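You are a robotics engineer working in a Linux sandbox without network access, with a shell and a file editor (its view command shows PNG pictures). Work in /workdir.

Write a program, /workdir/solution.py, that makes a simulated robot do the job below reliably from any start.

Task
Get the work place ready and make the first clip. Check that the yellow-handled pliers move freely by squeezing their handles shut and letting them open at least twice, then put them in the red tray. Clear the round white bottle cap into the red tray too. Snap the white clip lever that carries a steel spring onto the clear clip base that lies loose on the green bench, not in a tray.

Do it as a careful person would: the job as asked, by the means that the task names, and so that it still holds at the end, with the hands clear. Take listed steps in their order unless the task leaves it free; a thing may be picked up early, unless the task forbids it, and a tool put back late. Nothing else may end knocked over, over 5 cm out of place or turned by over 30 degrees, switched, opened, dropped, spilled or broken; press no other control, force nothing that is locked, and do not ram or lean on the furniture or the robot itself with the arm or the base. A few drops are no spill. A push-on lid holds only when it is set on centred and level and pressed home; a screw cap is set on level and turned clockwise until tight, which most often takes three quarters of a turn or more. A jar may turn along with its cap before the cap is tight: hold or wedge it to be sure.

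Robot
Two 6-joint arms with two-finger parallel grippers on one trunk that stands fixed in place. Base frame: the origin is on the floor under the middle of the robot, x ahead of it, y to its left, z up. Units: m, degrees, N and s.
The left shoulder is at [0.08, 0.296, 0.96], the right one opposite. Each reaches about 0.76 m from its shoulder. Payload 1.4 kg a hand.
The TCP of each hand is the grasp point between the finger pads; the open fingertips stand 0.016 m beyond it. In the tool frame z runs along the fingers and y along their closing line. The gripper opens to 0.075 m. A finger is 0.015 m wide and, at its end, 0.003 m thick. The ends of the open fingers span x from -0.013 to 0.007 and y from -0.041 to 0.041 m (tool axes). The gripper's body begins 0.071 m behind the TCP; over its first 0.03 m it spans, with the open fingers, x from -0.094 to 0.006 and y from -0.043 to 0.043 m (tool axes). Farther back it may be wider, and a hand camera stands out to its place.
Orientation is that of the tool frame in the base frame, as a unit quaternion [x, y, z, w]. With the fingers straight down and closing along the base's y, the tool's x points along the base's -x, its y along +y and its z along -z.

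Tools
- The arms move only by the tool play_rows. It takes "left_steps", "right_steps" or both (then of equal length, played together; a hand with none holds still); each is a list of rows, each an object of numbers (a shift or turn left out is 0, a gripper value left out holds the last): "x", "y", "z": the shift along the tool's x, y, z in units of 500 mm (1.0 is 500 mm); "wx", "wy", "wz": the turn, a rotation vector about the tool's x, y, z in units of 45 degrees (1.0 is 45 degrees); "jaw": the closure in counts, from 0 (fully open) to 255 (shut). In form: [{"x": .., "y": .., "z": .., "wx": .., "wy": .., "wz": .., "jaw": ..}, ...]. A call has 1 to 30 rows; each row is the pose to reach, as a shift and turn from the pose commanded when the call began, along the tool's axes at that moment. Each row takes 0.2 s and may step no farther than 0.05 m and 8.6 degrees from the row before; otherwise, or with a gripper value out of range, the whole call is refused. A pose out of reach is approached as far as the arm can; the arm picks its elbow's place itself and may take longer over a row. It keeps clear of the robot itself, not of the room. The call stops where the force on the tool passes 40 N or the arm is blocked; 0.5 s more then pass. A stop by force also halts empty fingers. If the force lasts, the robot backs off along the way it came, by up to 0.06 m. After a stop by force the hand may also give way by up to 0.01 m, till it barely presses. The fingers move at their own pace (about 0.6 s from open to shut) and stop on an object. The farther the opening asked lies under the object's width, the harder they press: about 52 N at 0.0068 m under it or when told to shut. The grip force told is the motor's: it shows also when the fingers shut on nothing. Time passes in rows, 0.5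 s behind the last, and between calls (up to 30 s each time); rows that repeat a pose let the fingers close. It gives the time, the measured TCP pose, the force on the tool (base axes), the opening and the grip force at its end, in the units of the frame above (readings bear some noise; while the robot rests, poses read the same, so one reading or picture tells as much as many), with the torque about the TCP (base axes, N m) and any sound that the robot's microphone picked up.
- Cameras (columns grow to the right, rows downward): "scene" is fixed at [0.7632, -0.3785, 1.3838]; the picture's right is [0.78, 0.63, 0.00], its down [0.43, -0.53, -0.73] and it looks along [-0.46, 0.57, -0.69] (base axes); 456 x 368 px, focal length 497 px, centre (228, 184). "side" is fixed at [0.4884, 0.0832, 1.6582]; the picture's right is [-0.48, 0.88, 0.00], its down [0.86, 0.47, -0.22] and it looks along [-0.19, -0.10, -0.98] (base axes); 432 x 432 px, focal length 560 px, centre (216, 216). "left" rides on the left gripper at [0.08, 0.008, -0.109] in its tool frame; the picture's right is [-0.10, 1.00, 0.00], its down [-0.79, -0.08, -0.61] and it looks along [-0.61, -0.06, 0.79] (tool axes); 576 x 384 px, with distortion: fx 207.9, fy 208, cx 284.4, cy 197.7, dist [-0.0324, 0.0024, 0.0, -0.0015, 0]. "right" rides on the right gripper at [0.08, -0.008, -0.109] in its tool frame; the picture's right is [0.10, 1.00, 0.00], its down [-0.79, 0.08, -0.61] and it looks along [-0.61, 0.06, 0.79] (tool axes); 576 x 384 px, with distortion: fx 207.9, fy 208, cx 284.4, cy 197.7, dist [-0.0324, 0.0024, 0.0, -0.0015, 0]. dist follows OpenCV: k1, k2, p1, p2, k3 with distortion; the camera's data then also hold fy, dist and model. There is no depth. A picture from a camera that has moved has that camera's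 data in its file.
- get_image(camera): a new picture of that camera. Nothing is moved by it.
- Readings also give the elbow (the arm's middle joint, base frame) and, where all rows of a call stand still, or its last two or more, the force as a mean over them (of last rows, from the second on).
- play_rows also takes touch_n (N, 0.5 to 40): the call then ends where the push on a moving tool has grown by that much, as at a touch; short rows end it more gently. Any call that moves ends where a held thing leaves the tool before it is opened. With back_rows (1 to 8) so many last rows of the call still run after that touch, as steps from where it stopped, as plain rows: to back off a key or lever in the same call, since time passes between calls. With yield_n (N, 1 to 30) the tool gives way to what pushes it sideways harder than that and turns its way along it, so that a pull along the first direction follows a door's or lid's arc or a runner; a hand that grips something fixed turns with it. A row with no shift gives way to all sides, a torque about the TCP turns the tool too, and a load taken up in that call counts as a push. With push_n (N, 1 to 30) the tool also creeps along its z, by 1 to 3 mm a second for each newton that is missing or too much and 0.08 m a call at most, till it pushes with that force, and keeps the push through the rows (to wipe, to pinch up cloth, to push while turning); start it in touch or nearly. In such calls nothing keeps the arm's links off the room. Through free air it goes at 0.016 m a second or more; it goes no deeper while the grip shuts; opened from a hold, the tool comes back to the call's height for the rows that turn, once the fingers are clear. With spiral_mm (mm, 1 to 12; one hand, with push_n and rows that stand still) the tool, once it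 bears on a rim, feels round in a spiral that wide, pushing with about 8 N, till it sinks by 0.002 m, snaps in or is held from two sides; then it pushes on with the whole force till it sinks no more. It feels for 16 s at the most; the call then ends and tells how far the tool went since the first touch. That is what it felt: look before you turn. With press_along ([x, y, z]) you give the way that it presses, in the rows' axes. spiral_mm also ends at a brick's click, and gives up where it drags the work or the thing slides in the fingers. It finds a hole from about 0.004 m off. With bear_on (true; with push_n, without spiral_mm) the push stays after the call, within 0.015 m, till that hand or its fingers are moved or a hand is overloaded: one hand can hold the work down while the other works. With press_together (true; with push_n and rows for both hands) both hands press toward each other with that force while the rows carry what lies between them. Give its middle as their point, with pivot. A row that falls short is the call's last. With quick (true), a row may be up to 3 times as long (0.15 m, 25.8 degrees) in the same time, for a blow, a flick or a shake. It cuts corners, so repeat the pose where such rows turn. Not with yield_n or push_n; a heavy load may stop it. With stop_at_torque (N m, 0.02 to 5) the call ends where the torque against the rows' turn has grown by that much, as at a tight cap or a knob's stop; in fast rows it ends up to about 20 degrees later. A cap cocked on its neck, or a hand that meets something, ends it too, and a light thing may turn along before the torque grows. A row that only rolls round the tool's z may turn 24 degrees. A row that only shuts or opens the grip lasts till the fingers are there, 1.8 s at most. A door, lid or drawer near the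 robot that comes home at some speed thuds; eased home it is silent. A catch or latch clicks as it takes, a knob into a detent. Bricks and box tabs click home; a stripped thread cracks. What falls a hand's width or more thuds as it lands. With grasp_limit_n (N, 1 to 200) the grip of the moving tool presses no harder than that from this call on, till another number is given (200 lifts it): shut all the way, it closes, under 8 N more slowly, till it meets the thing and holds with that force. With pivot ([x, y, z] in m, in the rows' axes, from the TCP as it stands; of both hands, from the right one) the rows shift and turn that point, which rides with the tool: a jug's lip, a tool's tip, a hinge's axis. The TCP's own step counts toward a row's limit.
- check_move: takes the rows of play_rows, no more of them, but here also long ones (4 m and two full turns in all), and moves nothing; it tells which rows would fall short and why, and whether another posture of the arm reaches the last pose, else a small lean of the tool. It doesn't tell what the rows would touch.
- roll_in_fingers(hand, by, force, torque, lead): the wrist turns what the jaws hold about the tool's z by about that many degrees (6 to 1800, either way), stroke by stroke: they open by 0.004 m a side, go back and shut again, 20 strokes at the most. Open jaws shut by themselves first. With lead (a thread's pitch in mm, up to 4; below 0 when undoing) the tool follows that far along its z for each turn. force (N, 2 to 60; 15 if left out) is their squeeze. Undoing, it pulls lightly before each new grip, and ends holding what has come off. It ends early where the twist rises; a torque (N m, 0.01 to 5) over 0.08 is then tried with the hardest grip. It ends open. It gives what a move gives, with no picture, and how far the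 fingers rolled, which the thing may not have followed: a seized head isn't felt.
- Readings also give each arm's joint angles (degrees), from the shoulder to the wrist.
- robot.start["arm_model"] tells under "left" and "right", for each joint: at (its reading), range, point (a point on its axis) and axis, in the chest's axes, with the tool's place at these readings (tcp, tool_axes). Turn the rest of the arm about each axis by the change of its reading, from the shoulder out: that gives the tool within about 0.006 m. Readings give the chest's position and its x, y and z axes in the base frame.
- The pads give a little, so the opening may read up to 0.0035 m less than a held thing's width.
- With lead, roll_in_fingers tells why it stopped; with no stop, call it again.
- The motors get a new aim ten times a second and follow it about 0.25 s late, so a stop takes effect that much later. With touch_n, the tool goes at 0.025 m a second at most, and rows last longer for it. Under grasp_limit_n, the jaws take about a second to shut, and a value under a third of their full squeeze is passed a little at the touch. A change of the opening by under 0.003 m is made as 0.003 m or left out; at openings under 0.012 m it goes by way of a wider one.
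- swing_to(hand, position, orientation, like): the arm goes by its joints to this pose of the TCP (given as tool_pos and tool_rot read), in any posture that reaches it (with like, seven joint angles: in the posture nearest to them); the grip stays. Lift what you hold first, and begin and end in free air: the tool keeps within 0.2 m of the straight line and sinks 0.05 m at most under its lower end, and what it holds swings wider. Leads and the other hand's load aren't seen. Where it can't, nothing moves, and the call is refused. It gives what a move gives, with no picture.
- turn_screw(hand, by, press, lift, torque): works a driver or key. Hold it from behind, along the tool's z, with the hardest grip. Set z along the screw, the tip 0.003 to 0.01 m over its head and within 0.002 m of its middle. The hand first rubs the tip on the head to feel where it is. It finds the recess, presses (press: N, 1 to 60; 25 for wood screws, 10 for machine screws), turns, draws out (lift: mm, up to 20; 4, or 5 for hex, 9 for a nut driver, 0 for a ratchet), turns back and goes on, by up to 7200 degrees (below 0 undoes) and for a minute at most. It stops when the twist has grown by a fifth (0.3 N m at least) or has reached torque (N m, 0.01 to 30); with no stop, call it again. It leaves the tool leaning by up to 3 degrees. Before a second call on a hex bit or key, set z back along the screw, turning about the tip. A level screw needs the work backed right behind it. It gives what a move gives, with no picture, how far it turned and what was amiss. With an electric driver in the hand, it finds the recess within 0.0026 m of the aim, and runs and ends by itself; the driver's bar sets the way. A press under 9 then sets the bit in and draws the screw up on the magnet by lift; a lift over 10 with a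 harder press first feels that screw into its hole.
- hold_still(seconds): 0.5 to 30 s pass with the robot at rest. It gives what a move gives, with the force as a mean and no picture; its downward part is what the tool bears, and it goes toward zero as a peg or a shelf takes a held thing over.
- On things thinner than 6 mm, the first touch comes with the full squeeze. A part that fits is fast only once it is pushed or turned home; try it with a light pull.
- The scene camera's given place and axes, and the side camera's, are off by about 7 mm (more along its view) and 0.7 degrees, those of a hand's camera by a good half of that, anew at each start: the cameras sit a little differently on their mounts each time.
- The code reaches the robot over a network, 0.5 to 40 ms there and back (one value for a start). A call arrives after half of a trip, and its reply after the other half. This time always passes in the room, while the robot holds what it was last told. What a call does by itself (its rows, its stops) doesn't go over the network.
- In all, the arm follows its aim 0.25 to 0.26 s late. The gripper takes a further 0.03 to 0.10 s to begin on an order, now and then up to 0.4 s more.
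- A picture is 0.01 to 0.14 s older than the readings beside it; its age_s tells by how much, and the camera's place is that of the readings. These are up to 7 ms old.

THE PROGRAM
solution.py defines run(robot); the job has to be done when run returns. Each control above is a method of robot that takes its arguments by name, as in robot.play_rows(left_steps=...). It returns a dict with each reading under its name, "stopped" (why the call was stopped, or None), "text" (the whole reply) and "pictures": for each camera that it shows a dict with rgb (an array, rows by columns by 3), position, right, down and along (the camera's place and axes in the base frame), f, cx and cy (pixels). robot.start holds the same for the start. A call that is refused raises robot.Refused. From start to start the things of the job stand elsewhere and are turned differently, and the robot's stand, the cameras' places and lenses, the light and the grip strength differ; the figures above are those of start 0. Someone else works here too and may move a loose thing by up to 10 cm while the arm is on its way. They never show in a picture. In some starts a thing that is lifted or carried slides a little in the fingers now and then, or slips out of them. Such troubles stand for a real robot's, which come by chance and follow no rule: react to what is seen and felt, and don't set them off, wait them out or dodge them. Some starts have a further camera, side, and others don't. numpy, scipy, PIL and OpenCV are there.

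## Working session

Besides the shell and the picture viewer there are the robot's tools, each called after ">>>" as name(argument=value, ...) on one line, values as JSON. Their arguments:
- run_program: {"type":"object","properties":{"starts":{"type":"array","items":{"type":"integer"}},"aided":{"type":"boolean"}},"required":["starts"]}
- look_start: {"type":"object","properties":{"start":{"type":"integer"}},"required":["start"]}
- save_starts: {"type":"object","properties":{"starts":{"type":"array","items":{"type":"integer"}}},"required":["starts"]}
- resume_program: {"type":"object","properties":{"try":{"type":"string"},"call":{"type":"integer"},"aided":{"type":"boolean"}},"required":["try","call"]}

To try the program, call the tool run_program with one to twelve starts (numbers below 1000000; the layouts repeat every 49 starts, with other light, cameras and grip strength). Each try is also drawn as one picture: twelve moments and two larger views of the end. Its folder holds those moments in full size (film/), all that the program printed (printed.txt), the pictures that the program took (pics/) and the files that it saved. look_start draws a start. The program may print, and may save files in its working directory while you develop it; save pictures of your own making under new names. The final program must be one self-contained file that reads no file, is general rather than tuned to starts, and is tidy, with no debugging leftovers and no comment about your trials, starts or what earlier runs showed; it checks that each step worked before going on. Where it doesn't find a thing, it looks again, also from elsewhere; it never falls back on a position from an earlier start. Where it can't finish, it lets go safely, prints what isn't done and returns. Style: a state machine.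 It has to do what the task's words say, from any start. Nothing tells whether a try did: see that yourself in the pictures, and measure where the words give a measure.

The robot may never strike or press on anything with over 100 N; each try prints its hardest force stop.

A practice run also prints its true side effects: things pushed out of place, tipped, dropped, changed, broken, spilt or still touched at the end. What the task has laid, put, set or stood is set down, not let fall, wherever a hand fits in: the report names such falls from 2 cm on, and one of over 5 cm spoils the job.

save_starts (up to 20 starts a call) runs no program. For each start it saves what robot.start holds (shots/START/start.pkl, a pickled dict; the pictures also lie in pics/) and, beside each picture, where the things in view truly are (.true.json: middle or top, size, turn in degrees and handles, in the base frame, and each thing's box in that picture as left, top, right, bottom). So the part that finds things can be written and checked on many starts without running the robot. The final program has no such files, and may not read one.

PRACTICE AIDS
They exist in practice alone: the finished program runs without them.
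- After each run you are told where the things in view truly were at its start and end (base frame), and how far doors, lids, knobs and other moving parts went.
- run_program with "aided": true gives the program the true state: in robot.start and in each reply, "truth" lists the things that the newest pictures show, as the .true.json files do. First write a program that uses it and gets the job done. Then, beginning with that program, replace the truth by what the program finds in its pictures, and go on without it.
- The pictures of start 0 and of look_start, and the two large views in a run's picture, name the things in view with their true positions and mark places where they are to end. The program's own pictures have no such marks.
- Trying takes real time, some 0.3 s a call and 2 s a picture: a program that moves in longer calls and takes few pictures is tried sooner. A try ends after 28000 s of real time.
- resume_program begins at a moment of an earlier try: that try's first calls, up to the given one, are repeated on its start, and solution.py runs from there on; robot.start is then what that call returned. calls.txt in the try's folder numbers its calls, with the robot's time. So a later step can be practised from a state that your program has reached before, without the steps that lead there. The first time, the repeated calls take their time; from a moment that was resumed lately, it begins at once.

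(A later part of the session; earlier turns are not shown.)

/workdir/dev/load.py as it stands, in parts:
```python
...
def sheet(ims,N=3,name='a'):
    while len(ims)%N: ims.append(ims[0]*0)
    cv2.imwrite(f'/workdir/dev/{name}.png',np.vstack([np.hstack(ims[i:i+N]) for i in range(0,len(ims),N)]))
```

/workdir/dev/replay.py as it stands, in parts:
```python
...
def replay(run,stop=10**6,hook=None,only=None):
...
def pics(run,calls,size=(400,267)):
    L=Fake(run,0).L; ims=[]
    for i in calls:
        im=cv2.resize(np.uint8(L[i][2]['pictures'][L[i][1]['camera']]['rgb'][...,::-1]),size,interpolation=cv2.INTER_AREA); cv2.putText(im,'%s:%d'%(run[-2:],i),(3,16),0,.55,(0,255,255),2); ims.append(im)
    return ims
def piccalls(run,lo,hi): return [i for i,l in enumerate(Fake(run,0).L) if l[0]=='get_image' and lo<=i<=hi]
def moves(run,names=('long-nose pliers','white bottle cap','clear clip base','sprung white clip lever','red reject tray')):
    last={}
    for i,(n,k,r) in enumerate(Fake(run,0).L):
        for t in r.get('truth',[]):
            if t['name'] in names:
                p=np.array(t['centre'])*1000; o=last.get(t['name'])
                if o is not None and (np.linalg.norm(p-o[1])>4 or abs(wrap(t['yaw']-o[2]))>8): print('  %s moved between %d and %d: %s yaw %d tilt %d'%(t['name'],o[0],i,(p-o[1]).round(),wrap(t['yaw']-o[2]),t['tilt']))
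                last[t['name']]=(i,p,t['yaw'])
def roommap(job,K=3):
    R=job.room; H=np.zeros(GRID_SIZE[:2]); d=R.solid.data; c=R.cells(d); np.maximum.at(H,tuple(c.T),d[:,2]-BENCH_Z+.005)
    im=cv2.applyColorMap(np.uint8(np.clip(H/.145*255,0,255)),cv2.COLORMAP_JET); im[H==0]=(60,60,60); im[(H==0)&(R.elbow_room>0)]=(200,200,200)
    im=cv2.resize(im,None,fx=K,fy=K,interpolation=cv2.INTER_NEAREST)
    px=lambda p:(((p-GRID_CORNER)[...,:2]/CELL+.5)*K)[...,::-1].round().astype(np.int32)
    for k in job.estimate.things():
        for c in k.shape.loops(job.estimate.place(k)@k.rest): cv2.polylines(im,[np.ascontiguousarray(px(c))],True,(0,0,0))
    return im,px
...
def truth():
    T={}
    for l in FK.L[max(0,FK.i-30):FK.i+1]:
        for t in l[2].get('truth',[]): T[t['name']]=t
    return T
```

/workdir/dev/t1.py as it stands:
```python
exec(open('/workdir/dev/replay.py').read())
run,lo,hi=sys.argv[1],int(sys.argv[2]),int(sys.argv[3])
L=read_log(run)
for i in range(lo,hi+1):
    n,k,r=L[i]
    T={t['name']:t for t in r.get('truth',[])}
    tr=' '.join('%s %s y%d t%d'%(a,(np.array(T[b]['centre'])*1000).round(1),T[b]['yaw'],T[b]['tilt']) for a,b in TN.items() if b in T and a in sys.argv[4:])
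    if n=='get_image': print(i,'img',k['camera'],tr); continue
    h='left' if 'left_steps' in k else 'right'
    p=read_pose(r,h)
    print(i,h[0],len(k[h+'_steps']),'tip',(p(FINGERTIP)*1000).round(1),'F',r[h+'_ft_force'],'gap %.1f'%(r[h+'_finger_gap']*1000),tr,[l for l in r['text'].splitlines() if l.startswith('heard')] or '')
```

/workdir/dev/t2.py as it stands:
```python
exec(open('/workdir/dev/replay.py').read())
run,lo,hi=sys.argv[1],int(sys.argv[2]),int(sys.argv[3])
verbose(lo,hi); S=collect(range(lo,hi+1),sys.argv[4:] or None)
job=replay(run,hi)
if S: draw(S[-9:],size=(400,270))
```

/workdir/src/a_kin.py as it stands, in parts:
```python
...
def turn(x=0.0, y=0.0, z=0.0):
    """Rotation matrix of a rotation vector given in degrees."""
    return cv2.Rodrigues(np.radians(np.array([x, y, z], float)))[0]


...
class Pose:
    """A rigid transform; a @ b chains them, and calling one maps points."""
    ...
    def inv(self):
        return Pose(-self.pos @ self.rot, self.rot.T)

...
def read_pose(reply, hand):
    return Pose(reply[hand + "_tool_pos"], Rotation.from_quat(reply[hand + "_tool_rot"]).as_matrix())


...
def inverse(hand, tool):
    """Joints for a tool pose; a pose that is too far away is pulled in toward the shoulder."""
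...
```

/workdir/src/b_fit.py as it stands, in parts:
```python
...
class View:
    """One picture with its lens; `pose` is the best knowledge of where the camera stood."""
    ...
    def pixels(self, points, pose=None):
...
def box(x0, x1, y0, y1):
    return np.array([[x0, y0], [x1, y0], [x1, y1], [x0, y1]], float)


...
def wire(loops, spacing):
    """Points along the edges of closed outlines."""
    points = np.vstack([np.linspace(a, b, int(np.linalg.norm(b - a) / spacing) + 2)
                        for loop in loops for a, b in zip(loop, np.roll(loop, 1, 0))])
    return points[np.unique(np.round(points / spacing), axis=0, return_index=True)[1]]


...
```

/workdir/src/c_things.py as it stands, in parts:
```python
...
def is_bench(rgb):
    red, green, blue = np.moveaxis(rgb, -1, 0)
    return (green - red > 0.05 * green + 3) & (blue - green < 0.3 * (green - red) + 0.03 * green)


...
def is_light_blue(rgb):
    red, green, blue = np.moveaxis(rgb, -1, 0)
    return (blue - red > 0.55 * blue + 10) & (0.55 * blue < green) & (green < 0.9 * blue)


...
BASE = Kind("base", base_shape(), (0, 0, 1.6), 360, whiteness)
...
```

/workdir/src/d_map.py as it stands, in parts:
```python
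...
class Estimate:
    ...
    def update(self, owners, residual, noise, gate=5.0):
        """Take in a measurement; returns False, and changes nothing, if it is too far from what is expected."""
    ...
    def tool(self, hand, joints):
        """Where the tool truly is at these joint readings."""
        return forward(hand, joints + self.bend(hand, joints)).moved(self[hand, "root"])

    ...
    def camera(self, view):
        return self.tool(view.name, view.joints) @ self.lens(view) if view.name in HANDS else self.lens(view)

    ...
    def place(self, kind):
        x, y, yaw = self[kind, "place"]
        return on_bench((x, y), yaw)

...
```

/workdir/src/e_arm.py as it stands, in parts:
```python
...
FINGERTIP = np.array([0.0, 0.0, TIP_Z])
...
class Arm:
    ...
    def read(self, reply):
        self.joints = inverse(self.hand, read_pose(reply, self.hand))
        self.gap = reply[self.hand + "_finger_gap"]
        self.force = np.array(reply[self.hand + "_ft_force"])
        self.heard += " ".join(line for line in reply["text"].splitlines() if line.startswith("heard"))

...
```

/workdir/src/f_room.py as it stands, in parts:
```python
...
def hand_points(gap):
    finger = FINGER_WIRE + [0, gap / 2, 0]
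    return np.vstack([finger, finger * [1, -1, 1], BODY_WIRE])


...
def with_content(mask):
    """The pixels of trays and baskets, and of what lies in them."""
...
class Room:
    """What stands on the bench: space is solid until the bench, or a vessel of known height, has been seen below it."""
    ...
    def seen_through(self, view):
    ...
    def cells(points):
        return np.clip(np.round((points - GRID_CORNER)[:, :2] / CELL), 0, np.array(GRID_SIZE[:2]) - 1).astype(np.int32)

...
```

```bash
cd /workdir && grep -n -B3 -A3 "cap is not where" runs/039_start35/dbg.txt | cut -c1-150; python - <<'E'
exec(open('/workdir/dev/replay.py').read())
moves('039_start35',('white bottle cap',))
E
cat dev/plan2.py
```

```text
18-[110] set down pliers
19-[113] confirmed pliers [-3.  4.] -2 true z,tilt 770.0 15
20-[113] choose cap left ease 4.2 face 120 lean 32 bank 0 goal [ 461. -108.] 0
21:Setback in putting the cap in the tray: the cap is not where it was
22-[127] found cap [-41.  27.] 0 True
23-[127] choose cap left ease 7.2 face -160 lean 32 bank 0 goal [ 461. -108.] -80
24:Setback in putting the cap in the tray: the cap is not where it was
25-[132] found cap [-7.  5.] 0 True
26-[132] choose cap left ease 5.5 face 120 lean 32 bank 0 goal [ 461. -108.] 0
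27-[140]   lowered True -1.0 above, Fz 4.3
  white bottle cap moved between 119 and 120: [-79.  42.   0.] yaw -4 tilt 0
  white bottle cap moved between 153 and 154: [-1.  0. 16.] yaw 0 tilt 1
  white bottle cap moved between 154 and 155: [ -42. -188.   30.] yaw -10 tilt 2
  white bottle cap moved between 156 and 157: [  0.   0. -18.] yaw 0 tilt 2
  white bottle cap moved between 157 and 158: [  0.   0. -19.] yaw 0 tilt 2
  white bottle cap moved between 158 and 159: [ 0.  0. -6.] yaw 0 tilt 2
exec(open('/workdir/dev/load.py').read())
exec("""
def _opt(o):
    if not o.hand: return 'none'
    r=o.grasp.tool.rot; return '%s %.1f f%.0f l%.0f b%.0f'%(o.hand[0],o.ease,heading(r[:,0]),np.degrees(np.arcsin(-r[2,0])),np.degrees(np.arcsin(r[2,1])))
""")
class R:
    class Refused(Exception): pass
def setup(i):
    rb=R(); rb.start=shot(i); job=Job(rb); E=job.estimate
    P=true_poses(shot_things(i))
    for k in KINDS: E.expect(k,P[k.name])
    solid,er,lev=pickle.load(open('/workdir/dev/room_%s.pkl'%('037_start14' if i in(14,44) else '037_start8'),'rb'))
    d=(P['lever'].pos-lev); room=Room.__new__(Room); room.estimate=E
    room.points=np.float32(GRID_CORNER + CELL * np.moveaxis(np.indices(GRID_SIZE), 0, -1))
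    room.solid=cKDTree(solid+d); room.elbow_room=ndimage.shift(er,np.round(d[:2]/CELL),order=0)
    job.room=room; job.planner=Planner(E,room); return job
class Done(Exception): pass
def evaluate(i):
    job=setup(i); E=job.estimate; out=[]
    class A: load=None
    def take(kind,o,**k):
        out.append('%s[%s]'%(kind.name[:3],_opt(o))); E.forget(kind); a=job.arms[o.hand]; a.o=o
        if o.grasp is LEVER_GRASP or getattr(o.grasp,'seat',0):
            out.append('seat[%s]'%_opt(job.planner.best_at(BASE,E.place(BASE),[Option(PLENTY,o.hand,SEAT_GRASP)]))); raise Done
        return a
    def reach(kind,o,**k): out.append('sq[%s]'%_opt(o)); raise Done
    def set_down(arm,goal,opening,form,landmark=None):
        p=E.place(landmark)@goal if landmark else goal
        if form in STOWED.values(): out.append('>tray')
        else: out.append('>%d,%d'%tuple(p.pos[:2]*1000))
        E.expect(form,p)
    job.take,job.reach,job.set_down=take,reach,set_down; job.confirm=lambda *a:None
    for st in list(State)[1:5]:
        try: job.machine[st][0]()
        except Done: pass
        except Setback as e: out.append('FAIL(%s)'%e)
    return job,out
if __name__=='__main__':
    for i in (map(int,sys.argv[1:]) if sys.argv[1:] else range(49)):
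        t=time.time(); print(i,' '.join(evaluate(i)[1]),'%.0fs'%(time.time()-t),flush=True)
```

```bash
cd /workdir && python dev/t1.py 039_start27 144 173 base lever | cut -c1-170; python dev/t1.py 039_start28 53 60 pliers; python dev/t2.py 039_start35 120 129 cap 2>&1 | tail -22
```

```text
144 l 5 tip [457.9 127.2 757.7] F [0.1, 0.1, 0.4] gap 14.8 base [397. 134. 753.] y-136 t0 lever [450. 127. 754.] y-134 t13 
145 l 2 tip [457.9 127.2 757.7] F [-0.2, -0.9, 0.4] gap 14.3 base [397. 134. 753.] y-136 t0 lever [450. 127. 754.] y-134 t13 
146 l 4 tip [457.6 127.3 774.9] F [0.1, 0.0, -1.9] gap 14.3 base [397. 134. 753.] y-136 t0 lever [449. 127. 771.] y-134 t13 
147 l 5 tip [432.4 141.4 783.2] F [1.7, -4.6, 3.6] gap 14.3 base [397. 134. 753.] y-136 t0 lever [424. 139. 782.] y-136 t3 
148 l 1 tip [432.4 140.  783.7] F [-2.1, -0.2, 1.0] gap 14.3 base [397. 134. 753.] y-136 t0 lever [424. 139. 782.] y-136 t3 
149 l 2 tip [432.4 141.7 782.1] F [-2.1, -5.5, 9.9] gap 14.3 base [397. 134. 753.] y-136 t0 lever [424. 139. 782.] y-136 t3 
150 img left base [397. 134. 753.] y-136 t0 lever [424. 139. 782.] y-136 t3
151 l 2 tip [432.6 142.  782. ] F [0.2, -4.8, 10.4] gap 14.3 base [397. 134. 753.] y-136 t0 lever [424. 139. 782.] y-136 t3 
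152 img left base [397. 134. 753.] y-136 t0 lever [424. 139. 782.] y-136 t3
153 l 2 tip [433.5 141.8 782. ] F [2.0, -7.1, 10.2] gap 14.3 base [397. 134. 753.] y-136 t0 lever [425. 139. 782.] y-136 t3 
154 img left base [397. 134. 753.] y-136 t0 lever [425. 139. 782.] y-136 t3
155 l 7 tip [430.2 135.8 776.7] F [4.6, -1.6, 6.6] gap 14.3 base [397. 134. 753.] y-136 t0 lever [424. 137. 775.] y-136 t5 
156 img left base [397. 134. 753.] y-136 t0 lever [424. 137. 775.] y-136 t5
157 l 1 tip [427.9 135.6 775.5] F [0.0, -0.1, 9.9] gap 14.3 base [397. 134. 753.] y-136 t0 lever [423. 137. 775.] y-136 t5 
158 img left base [397. 134. 753.] y-136 t0 lever [423. 137. 775.] y-136 t5
159 l 1 tip [426.1 136.  774.6] F [1.4, 1.8, 13.9] gap 14.3 base [397. 134. 753.] y-136 t0 lever [422. 138. 775.] y-136 t4 
160 img left base [397. 134. 753.] y-136 t0 lever [422. 138. 775.] y-136 t4
161 l 1 tip [424.5 136.5 773.8] F [3.1, -0.2, 16.4] gap 14.3 base [397. 134. 753.] y-136 t0 lever [421. 138. 775.] y-136 t4 
162 img left base [397. 134. 753.] y-136 t0 lever [421. 138. 775.] y-136 t4
163 l 1 tip [421.3 137.2 772.5] F [1.4, -0.4, 19.1] gap 14.3 base [397. 134. 753.] y-136 t0 lever [420. 138. 775.] y-136 t3 
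164 img left base [397. 134. 753.] y-136 t0 lever [420. 138. 775.] y-136 t3
165 l 1 tip [418.7 137.5 771.3] F [3.7, 0.0, 21.7] gap 14.3 base [397. 134. 753.] y-136 t0 lever [418. 139. 775.] y-136 t2 
166 img left base [397. 134. 753.] y-136 t0 lever [418. 139. 775.] y-136 t2
167 l 1 tip [415.3 134.7 771.4] F [5.4, -0.7, 24.8] gap 14.3 base [397. 134. 753.] y-136 t0 lever [415. 136. 776.] y-136 t1 
168 img left base [397. 134. 753.] y-136 t0 lever [415. 136. 776.] y-136 t1
169 l 1 tip [412.1 135.6 767.7] F [5.7, -2.1, 25.7] gap 14.3 base [397. 134. 753.] y-136 t0 lever [414. 135. 776.] y-137 t1 
170 img left base [397. 134. 753.] y-136 t0 lever [414. 135. 776.] y-137 t1
171 l 1 tip [405.4 128.3 766.4] F [4.9, -2.9, 26.4] gap 14.3 base [397. 134. 753.] y-136 t0 lever [406. 127. 776.] y-137 t1 
172 img left base [397. 134. 753.] y-136 t0 lever [406. 126. 775.] y-138 t1
53 l 7 tip [469.   28.3 753.9] F [-0.8, 0.4, 0.6] gap 47.8 pliers [476. -12. 755.] y100 t0 ['heard: click, thud']
54 l 4 tip [469.1  28.4 753.8] F [-0.6, -0.8, 0.8] gap 74.7 pliers [479. -10. 755.] y92 t0 
55 l 7 tip [469.   28.3 754.1] F [-0.7, 1.2, 3.2] gap 46.7 pliers [478. -13. 755.] y104 t1 ['heard: click, thud']
56 l 4 tip [469.2  28.5 754. ] F [-0.7, 0.3, 1.7] gap 74.7 pliers [481. -12. 755.] y95 t0 
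57 l 7 tip [467.1  28.8 754.6] F [-0.3, -1.5, -0.1] gap 7.5 pliers [509.  -9. 755.] y98 t0 ['heard: click, thud']
58 l 1 tip [467.1  28.8 754.6] F [-0.4, -1.1, 0.6] gap 7.5 pliers [509.  -9. 755.] y98 t0 
59 l 3 tip [467.   28.6 754.6] F [-0.4, 0.7, -0.6] gap 17.5 pliers [509.  -9. 755.] y98 t0 
60 l 6 tip [466.2  29.5 797.1] F [0.2, -0.3, -1.3] gap 17.5 pliers [509.  -9. 755.] y98 t0 
  [127] track lever failed; shows 1.00 doubt 6.0
  [127] fit cap like 0.89 shown 1.00 size 11 moved [  9.9  -7.9 -26.4] 0
  [127] fit cap like 0.56 shown 1.00 size 12 moved [ -1.2  -1.7 -16. ] 0
  [127] fit base like 0.56 shown 1.00 size 12 moved [-0.6 -0.  -1.1] 7
  [127] fit lever like 0.68 shown 1.00 size 9 moved [-9.9 11.3 19.4] -5
  [127]   take cap res 0.0 0.0 0.0 -10.5% 
  [129] fit pliers like 0.57 shown 0.81 size 66 moved [-3.  -5.1 -1.4] 4
  [129] fit pliers like 0.74 shown 0.80 size 68 moved [ 6.1 -7.6 -1.7] 7
  [129]   take pliers res 5.0 -1.1 3.1 -2.7% 
  [129] fit tray like 0.81 shown 0.33 size 60 moved [-0.9  0.6 -0.5] -2
  [129]   take tray res -0.3 1.6 -1.1 0.3% 
  [129] fit base like 0.81 shown 1.00 size 16 moved [0.5 1.2 0. ] -1
  [129] fit base like 0.81 shown 1.00 size 16 moved [-0.3  0.3  0.1] -1
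  [129] fit base like 0.62 shown 1.00 size 16 moved [ 3.2  7.3 -8.7] -1
  [129]   take base res -0.8 0.2 -0.7 -0.1% 
  [129] fit cap like -0.01 shown 1.00 size 14 moved [-1.7  5.2 -2.9] 0
  [129] track cap failed; shows 1.00 doubt 3.5
  [129] fit lever like 0.90 shown 1.00 size 11 moved [-2.1 -2.1  1.8] 0
  [129] fit lever like 0.88 shown 1.00 size 11 moved [-1.8 -2.   2.2] 0
  [129]   take lever res -0.2 0.0 -0.0 1.2% 
Setback in putting the cap in the tray: the cap is not where it was
stopped: end 129Traceback (most recent call last):
  File "/workdir/dev/t1.py", line 10, in <module>
    p=read_pose(r,h)
  File "/workdir/src/a_kin.py", line 89, in read_pose
    return Pose(reply[hand + "_tool_pos"], Rotation.from_quat(reply[hand + "_tool_rot"]).as_matrix())
                ~~~~~^^^^^^^^^^^^^^^^^^^^
KeyError: 'left_tool_pos'
```

```bash
cd /workdir && (python dev/plan2.py $(seq 0 24) > dev/p_a.txt &  python dev/plan2.py $(seq 25 48) > dev/p_b.txt; wait); cat dev/p_a.txt dev/p_b.txt | sed 's/ b-\?0//g; s/sq\[[^]]*\] //; s/ [0-9]*s$//' | sed 's/^\([0-9]*\) .*>tray /\1 /' 
```

```text
0 bas[l 11.1 f0 l20] >449,100 lev[l 10.2 f0 l18] seat[l 12.0 f0 l5]
1 bas[l 8.5 f165 l-20] >449,100 lev[l 10.2 f0 l18] seat[l 12.0 f0 l5]
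2 bas[r 11.0 f0 l20] >400,0 lev[l 10.2 f0 l18] seat[l 12.0 f0 l5]
3 lev[l 10.2 f0 l18] seat[l 8.8 f0 l5]
4 bas[r 1.1 f165 l44] >449,100 lev[l 10.2 f0 l18] seat[l 12.0 f0 l5]
5 bas[l 10.9 f0 l-10] >375,150 lev[l 10.2 f0 l18] seat[l 12.0 f0 l5]
6 bas[r 10.7 f180 l30] >400,25 lev[l 10.2 f0 l18] seat[l 12.0 f0 l5]
7 lev[l 10.2 f0 l18] seat[l 6.0 f0 l5]
8 bas[l 1.8 f30 l38] >425,50 lev[l 10.2 f0 l18] seat[l 12.0 f0 l5]
9 bas[r 10.7 f0 l30] >425,50 lev[l 10.2 f0 l18] seat[l 12.0 f0 l5]
10 bas[l 11.1 f180 l20] >425,50 lev[l 10.2 f0 l18] seat[l 12.0 f0 l5]
11 lev[l 10.2 f0 l18] seat[l 11.3 f0 l5]
12 bas[l 11.5 f0 l10] >400,25 lev[l 10.2 f0 l18] seat[l 12.0 f0 l5]
13 bas[l 4.1 f-30 l-28] >449,100 lev[l 10.2 f0 l18] seat[l 12.0 f0 l5]
14 lev[l 10.7 f0 l30] >550,174 bas[l 10.2 f0 l38] >425,50 lev[l 11.4 f0 l18] seat[l 12.0 f0 l5]
15 bas[r 10.3 f0 l20] >400,0 lev[l 10.2 f0 l18] seat[l 12.0 f0 l5]
16 bas[l 4.2 f-150 l30] >425,75 lev[l 10.2 f0 l18] seat[l 12.0 f0 l5]
17 lev[l 10.2 f0 l18] seat[l 11.6 f0 l5]
18 bas[l 10.9 f180 l-10] >349,125 lev[l 4.6 f0 l18] seat[l 12.0 f0 l5]
19 bas[l 9.8 f180 l38] >449,100 lev[l 10.2 f0 l18] seat[l 12.0 f0 l5]
20 lev[l 10.2 f0 l18] seat[l 7.2 f0 l5]
21 bas[r 10.6 f0 l20] >400,0 lev[l 10.2 f0 l18] seat[l 12.0 f0 l5]
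22 lev[l 10.2 f0 l18] seat[l 5.2 f0 l5]
23 bas[l 11.9 f180 l10] >375,100 lev[l 10.2 f0 l18] seat[l 12.0 f0 l5]
24 bas[l 11.3 f0 l20] >425,174 lev[l 10.2 f0 l18] seat[l 12.0 f0 l5]
25 bas[l 10.4 f0 l30] >449,100 lev[l 10.2 f0 l18] seat[l 12.0 f0 l5]
26 bas[l 10.6 f180 l30] >400,0 lev[l 10.2 f0 l18] seat[l 12.0 f0 l5]
27 bas[l 11.3 f0 l20] >400,125 lev[l 10.2 f0 l18] seat[l 12.0 f0 l5]
28 bas[l 10.7 f0 l30] >400,100 lev[l 10.2 f0 l18] seat[l 12.0 f0 l5]
29 bas[l 9.5 f-165 l20] >400,25 lev[l 10.2 f0 l18] seat[l 12.0 f0 l5]
30 bas[l 7.3 f-15 l-10] >400,150 lev[l 10.1 f0 l18] seat[l 12.0 f0 l5]
31 FAIL(the cap cannot be reached) bas[l 10.7 f0 l30] >449,100 lev[l 7.1 f0 l18] seat[l 12.0 f0 l5]
32 lev[l 10.2 f0 l18] seat[l 9.9 f0 l5]
33 bas[l 10.9 f180 l-10] >349,125 lev[l 10.2 f0 l18] seat[l 12.0 f0 l5]
34 bas[r 10.2 f0 l38] >449,100 lev[l 10.2 f0 l18] seat[l 12.0 f0 l5]
35 lev[l 10.2 f0 l18] seat[l 12.0 f0 l5]
36 bas[l 11.7 f180 l10] >425,75 lev[l 10.2 f0 l18] seat[l 12.0 f0 l5]
37 bas[l 11.3 f0 l20] >425,50 lev[l 10.2 f0 l18] seat[l 12.0 f0 l5]
38 bas[l 8.9 f15 l30] >425,50 lev[l 10.2 f0 l18] seat[l 12.0 f0 l5]
39 bas[l 11.5 f180 l-0] >400,100 lev[l 10.2 f0 l18] seat[l 12.0 f0 l5]
40 bas[r 11.0 f180 l10] >400,0 lev[l 10.2 f0 l18] seat[l 12.0 f0 l5]
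41 bas[l 11.2 f180 l20] >425,50 lev[l 10.2 f0 l18] seat[l 12.0 f0 l5]
42 bas[r 10.7 f0 l30] >425,50 lev[l 10.2 f0 l18] seat[l 12.0 f0 l5]
43 bas[r 11.0 f180 l20] >400,25 lev[l 10.2 f0 l18] seat[l 12.0 f0 l5]
44 lev[l 10.7 f0 l30] >524,125 bas[r 8.4 f-15 l38] >449,100 lev[l 11.4 f0 l18] seat[l 12.0 f0 l5]
45 bas[l 7.7 f30 l20] >425,75 lev[l 10.2 f0 l18] seat[l 12.0 f0 l5]
46 bas[l 11.3 f0 l20] >400,125 lev[l 10.2 f0 l18] seat[l 12.0 f0 l5]
47 bas[l 10.9 f0 l20] >425,75 lev[l 10.2 f0 l18] seat[l 12.0 f0 l5]
48 bas[r 10.8 f180 l20] >400,0 lev[l 10.2 f0 l18] seat[l 12.0 f0 l5]
```

```bash
cd /workdir && ls runs/039_start27 runs/039_start27/film | head -40; cat > dev/t.py <<'E'
exec(open('/workdir/dev/replay.py').read())
job=replay('039_start27',152)
a=job.arms['left']; im,px=roommap(job,4)
pts=a.tool(hand_points(a.gap))
for p in pts: cv2.circle(im,tuple(px(p)),1,(255,255,255),-1)
d,ix=job.room.solid.query(pts); j=d.argmin(); print('min',d.min(),a.tool.inv()(pts[j]),job.room.solid.data[ix[j]],a.joints)
for t in FK.L[0][2]['truth']:
    if 'basket' in t['name'] or 'crate' in t['name'] or 'bin' in t['name']: print(t)
im=im[150:520,250:700]
sheet([cv2.resize(im,(450,370)),cv2.resize(pics('039_start27',[152],(576,384))[0],(450,370))],2)
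E
python dev/t.py
```

```text
runs/039_start27:
calls.txt
dbg.txt
film
film.png
log.pkl
pics
printed.txt
solution.py

runs/039_start27/film:
00_0s.png
01_23s.png
02_40s.png
03_66s.png
04_86s.png
05_109s.png
06_142s.png
07_177s.png
08_210s.png
09_262s.png
10_308s.png
11_379s.png
stopped: end 152
min 0.024294586880061163 [-0.09  0.05 -0.07] [0.46 0.25 0.85] [-18.96  35.99  99.52  37.23   3.59  64.88]
{'name': 'small blue basket', 'centre': [0.583, 0.336, 0.801], 'size': [0.25, 0.33, 0.102], 'yaw': 151.0, 'tilt': 0, 'foot_top_z': [0.75, 0.851]}
```

View /workdir/dev/a.png

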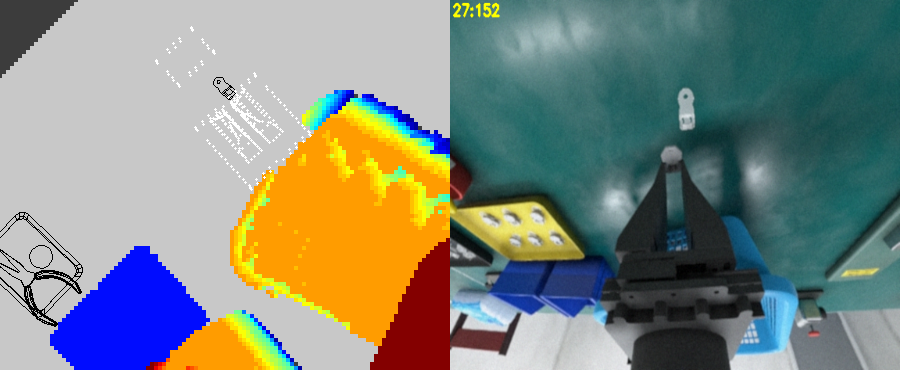

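```bash
cd /workdir && cat > dev/t.py <<'E'
exec(open('/workdir/dev/replay.py').read())
job=replay('039_start27',152)
a=job.arms['left']; im,px=roommap(job,6)
T={t['name']:t for t in FK.L[0][2]['truth']}; T.update(truth())
off=job.estimate.place(BASE).pos-np.array(T['clear clip base']['centre']); off[2]=0; print('frame offset',off*1000)
b=T['small blue basket']; B=Pose(np.r_[b['centre'][:2],0]+off,turn(z=b['yaw']))
rim=B(wire([np.c_[box(-.125,.125,-.165,.165),np.full(4,.851)]],0.002))
for p in rim: cv2.circle(im,tuple(px(p)),1,(255,0,255),-1)
pts=a.tool(hand_points(a.gap))
for p in pts: cv2.circle(im,tuple(px(p)),1,(255,255,255),-1)
r=a.tool.inv()(rim)*1000; r=r[(np.abs(r[:,1])<60)&(r[:,0]>-200)]; print(r[::6].round())
print('tip',a.tool(FINGERTIP),'lever est',a.tool(a.held.pos),'true',T['sprung white clip lever']['centre'])
c=px(a.tool.pos); im=im[c[1]-150:c[1]+250,c[0]-200:c[0]+300]
f=cv2.imread('runs/039_start27/film/06_142s.png'); print(f.shape)
sheet([cv2.resize(im,(500,400)),cv2.resize(f,(500,400))],2)
E
python dev/t.py; sed -n '150p;170p' runs/039_start27/calls.txt | cut -c1-100
```

```text
stopped: end 152
frame offset [-3.02  5.72  0.  ]
[[-106.  -58.  -42.]
 [-102.  -47.  -43.]
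 [ -99.  -36.  -44.]
 [ -95.  -25.  -45.]
 [ -91.  -13.  -45.]
 [ -87.   -2.  -46.]
 [ -84.    9.  -47.]
 [ -80.   20.  -48.]
 [ -76.   32.  -49.]
 [ -73.   43.  -50.]
 [ -69.   54.  -51.]]
tip [0.43 0.15 0.78] lever est [0.42 0.14 0.78] true [0.424, 0.139, 0.782]
(400, 640, 3)
150 210.5 s get_image
170 221.8 s get_image
```

View /workdir/dev/a.png

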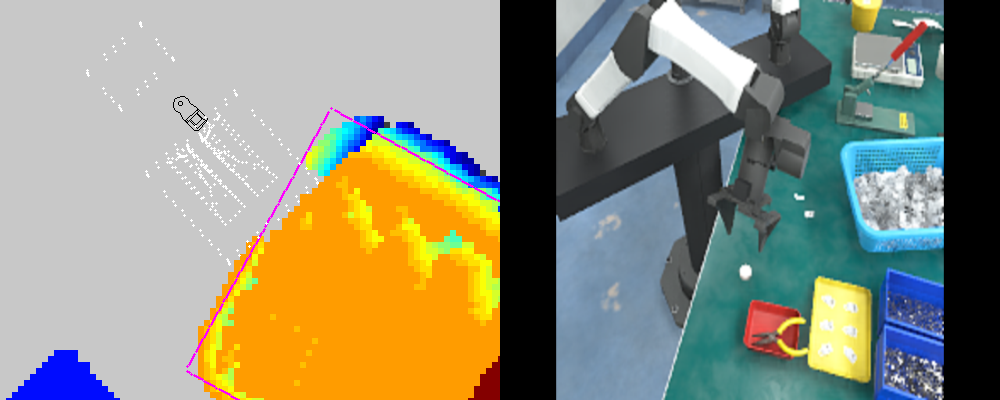

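```bash
cd /workdir && cat > dev/t.py <<'E'
exec(open('/workdir/dev/replay.py').read())
ims=[]
for run in ('039_start13','039_start45','039_start35','039_start28','039_start4','039_start38'):
    job=replay(run,16); L=FK.L; st=L[0][2]
    v=View('scene',st['pictures']['scene']); v.mount=v.told; v.pose=job.estimate.camera(v)
    t=job.estimate.tool('right',inverse('right',read_pose(st,'right')))
    uv=v.pixels(t(hand_points(0.075))); lo=np.maximum(uv.min(0)-12,0).astype(int); hi=(uv.max(0)+12).astype(int)
    if hi[1]<40: continue
    crop=np.uint8(255*(v.rgb[lo[1]:hi[1],lo[0]:hi[0],::-1]/255)**.55); K=330/max(crop.shape[:2])
    im=cv2.resize(crop,None,fx=K,fy=K,interpolation=cv2.INTER_CUBIC)
    for p in (uv-lo+.5)*K-.5: cv2.circle(im,tuple(p.round().astype(int)),1,(255,0,255),-1)
    ims.append(cv2.copyMakeBorder(im,0,400,0,400,0)[:330,:330])
sheet(ims,3)
E
python dev/t.py
```

```text
stopped: end 16
stopped: end 16
stopped: end 16
stopped: end 16
stopped: end 16
stopped: end 16
```

View /workdir/dev/a.png

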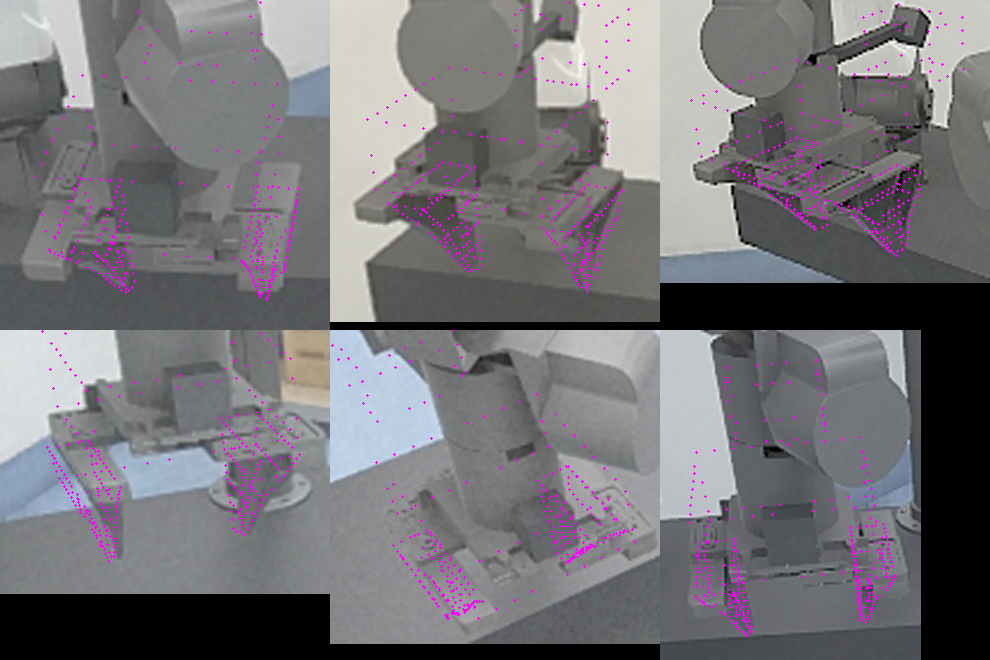

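```bash
cd /workdir && cat > dev/t.py <<'E'
exec(open('/workdir/dev/replay.py').read())
V=[]; old=Room.__init__
def new(s,e,views): V[:]=views; old(s,e,views)
Room.__init__=new
job=replay('039_start27',17)
T={t['name']:t for t in FK.L[0][2]['truth']}
off=job.estimate.place(BASE).pos-np.array(T['clear clip base']['centre']); off[2]=0
b=T['small blue basket']; B=Pose(np.r_[b['centre'][:2],0]+off,turn(z=b['yaw']))
rim=B(wire([np.c_[box(-.115,.115,-.155,.155),np.full(4,.845)]],0.005)); c=job.room.cells(rim)
ims=[]
for v in V:
    fr=job.room.seen_through(v)[c[:,0],c[:,1],19]; print(v.name,fr.sum(),len(fr))
    rgb=cv2.GaussianBlur(v.rgb,(0,0),1.0); im=np.uint8(v.rgb[...,::-1]).copy(); h=with_content(is_light_blue(rgb))
    im[h&is_bench(rgb)]=(0,0,255); e=h^ndimage.binary_erosion(h); im[e]=(0,255,255)
    for p,f in zip(v.pixels(rim),fr): cv2.circle(im,tuple(p.round().astype(int)),1,(255,0,255) if f else (255,255,255),-1)
    ims.append(cv2.resize(im,(480,340)))
sheet(ims[:4],2)
E
python dev/t.py
```

```text
stopped: end 17
side 5 216
scene 118 216
left 0 216
left 0 216
right 0 216
right 0 216
```

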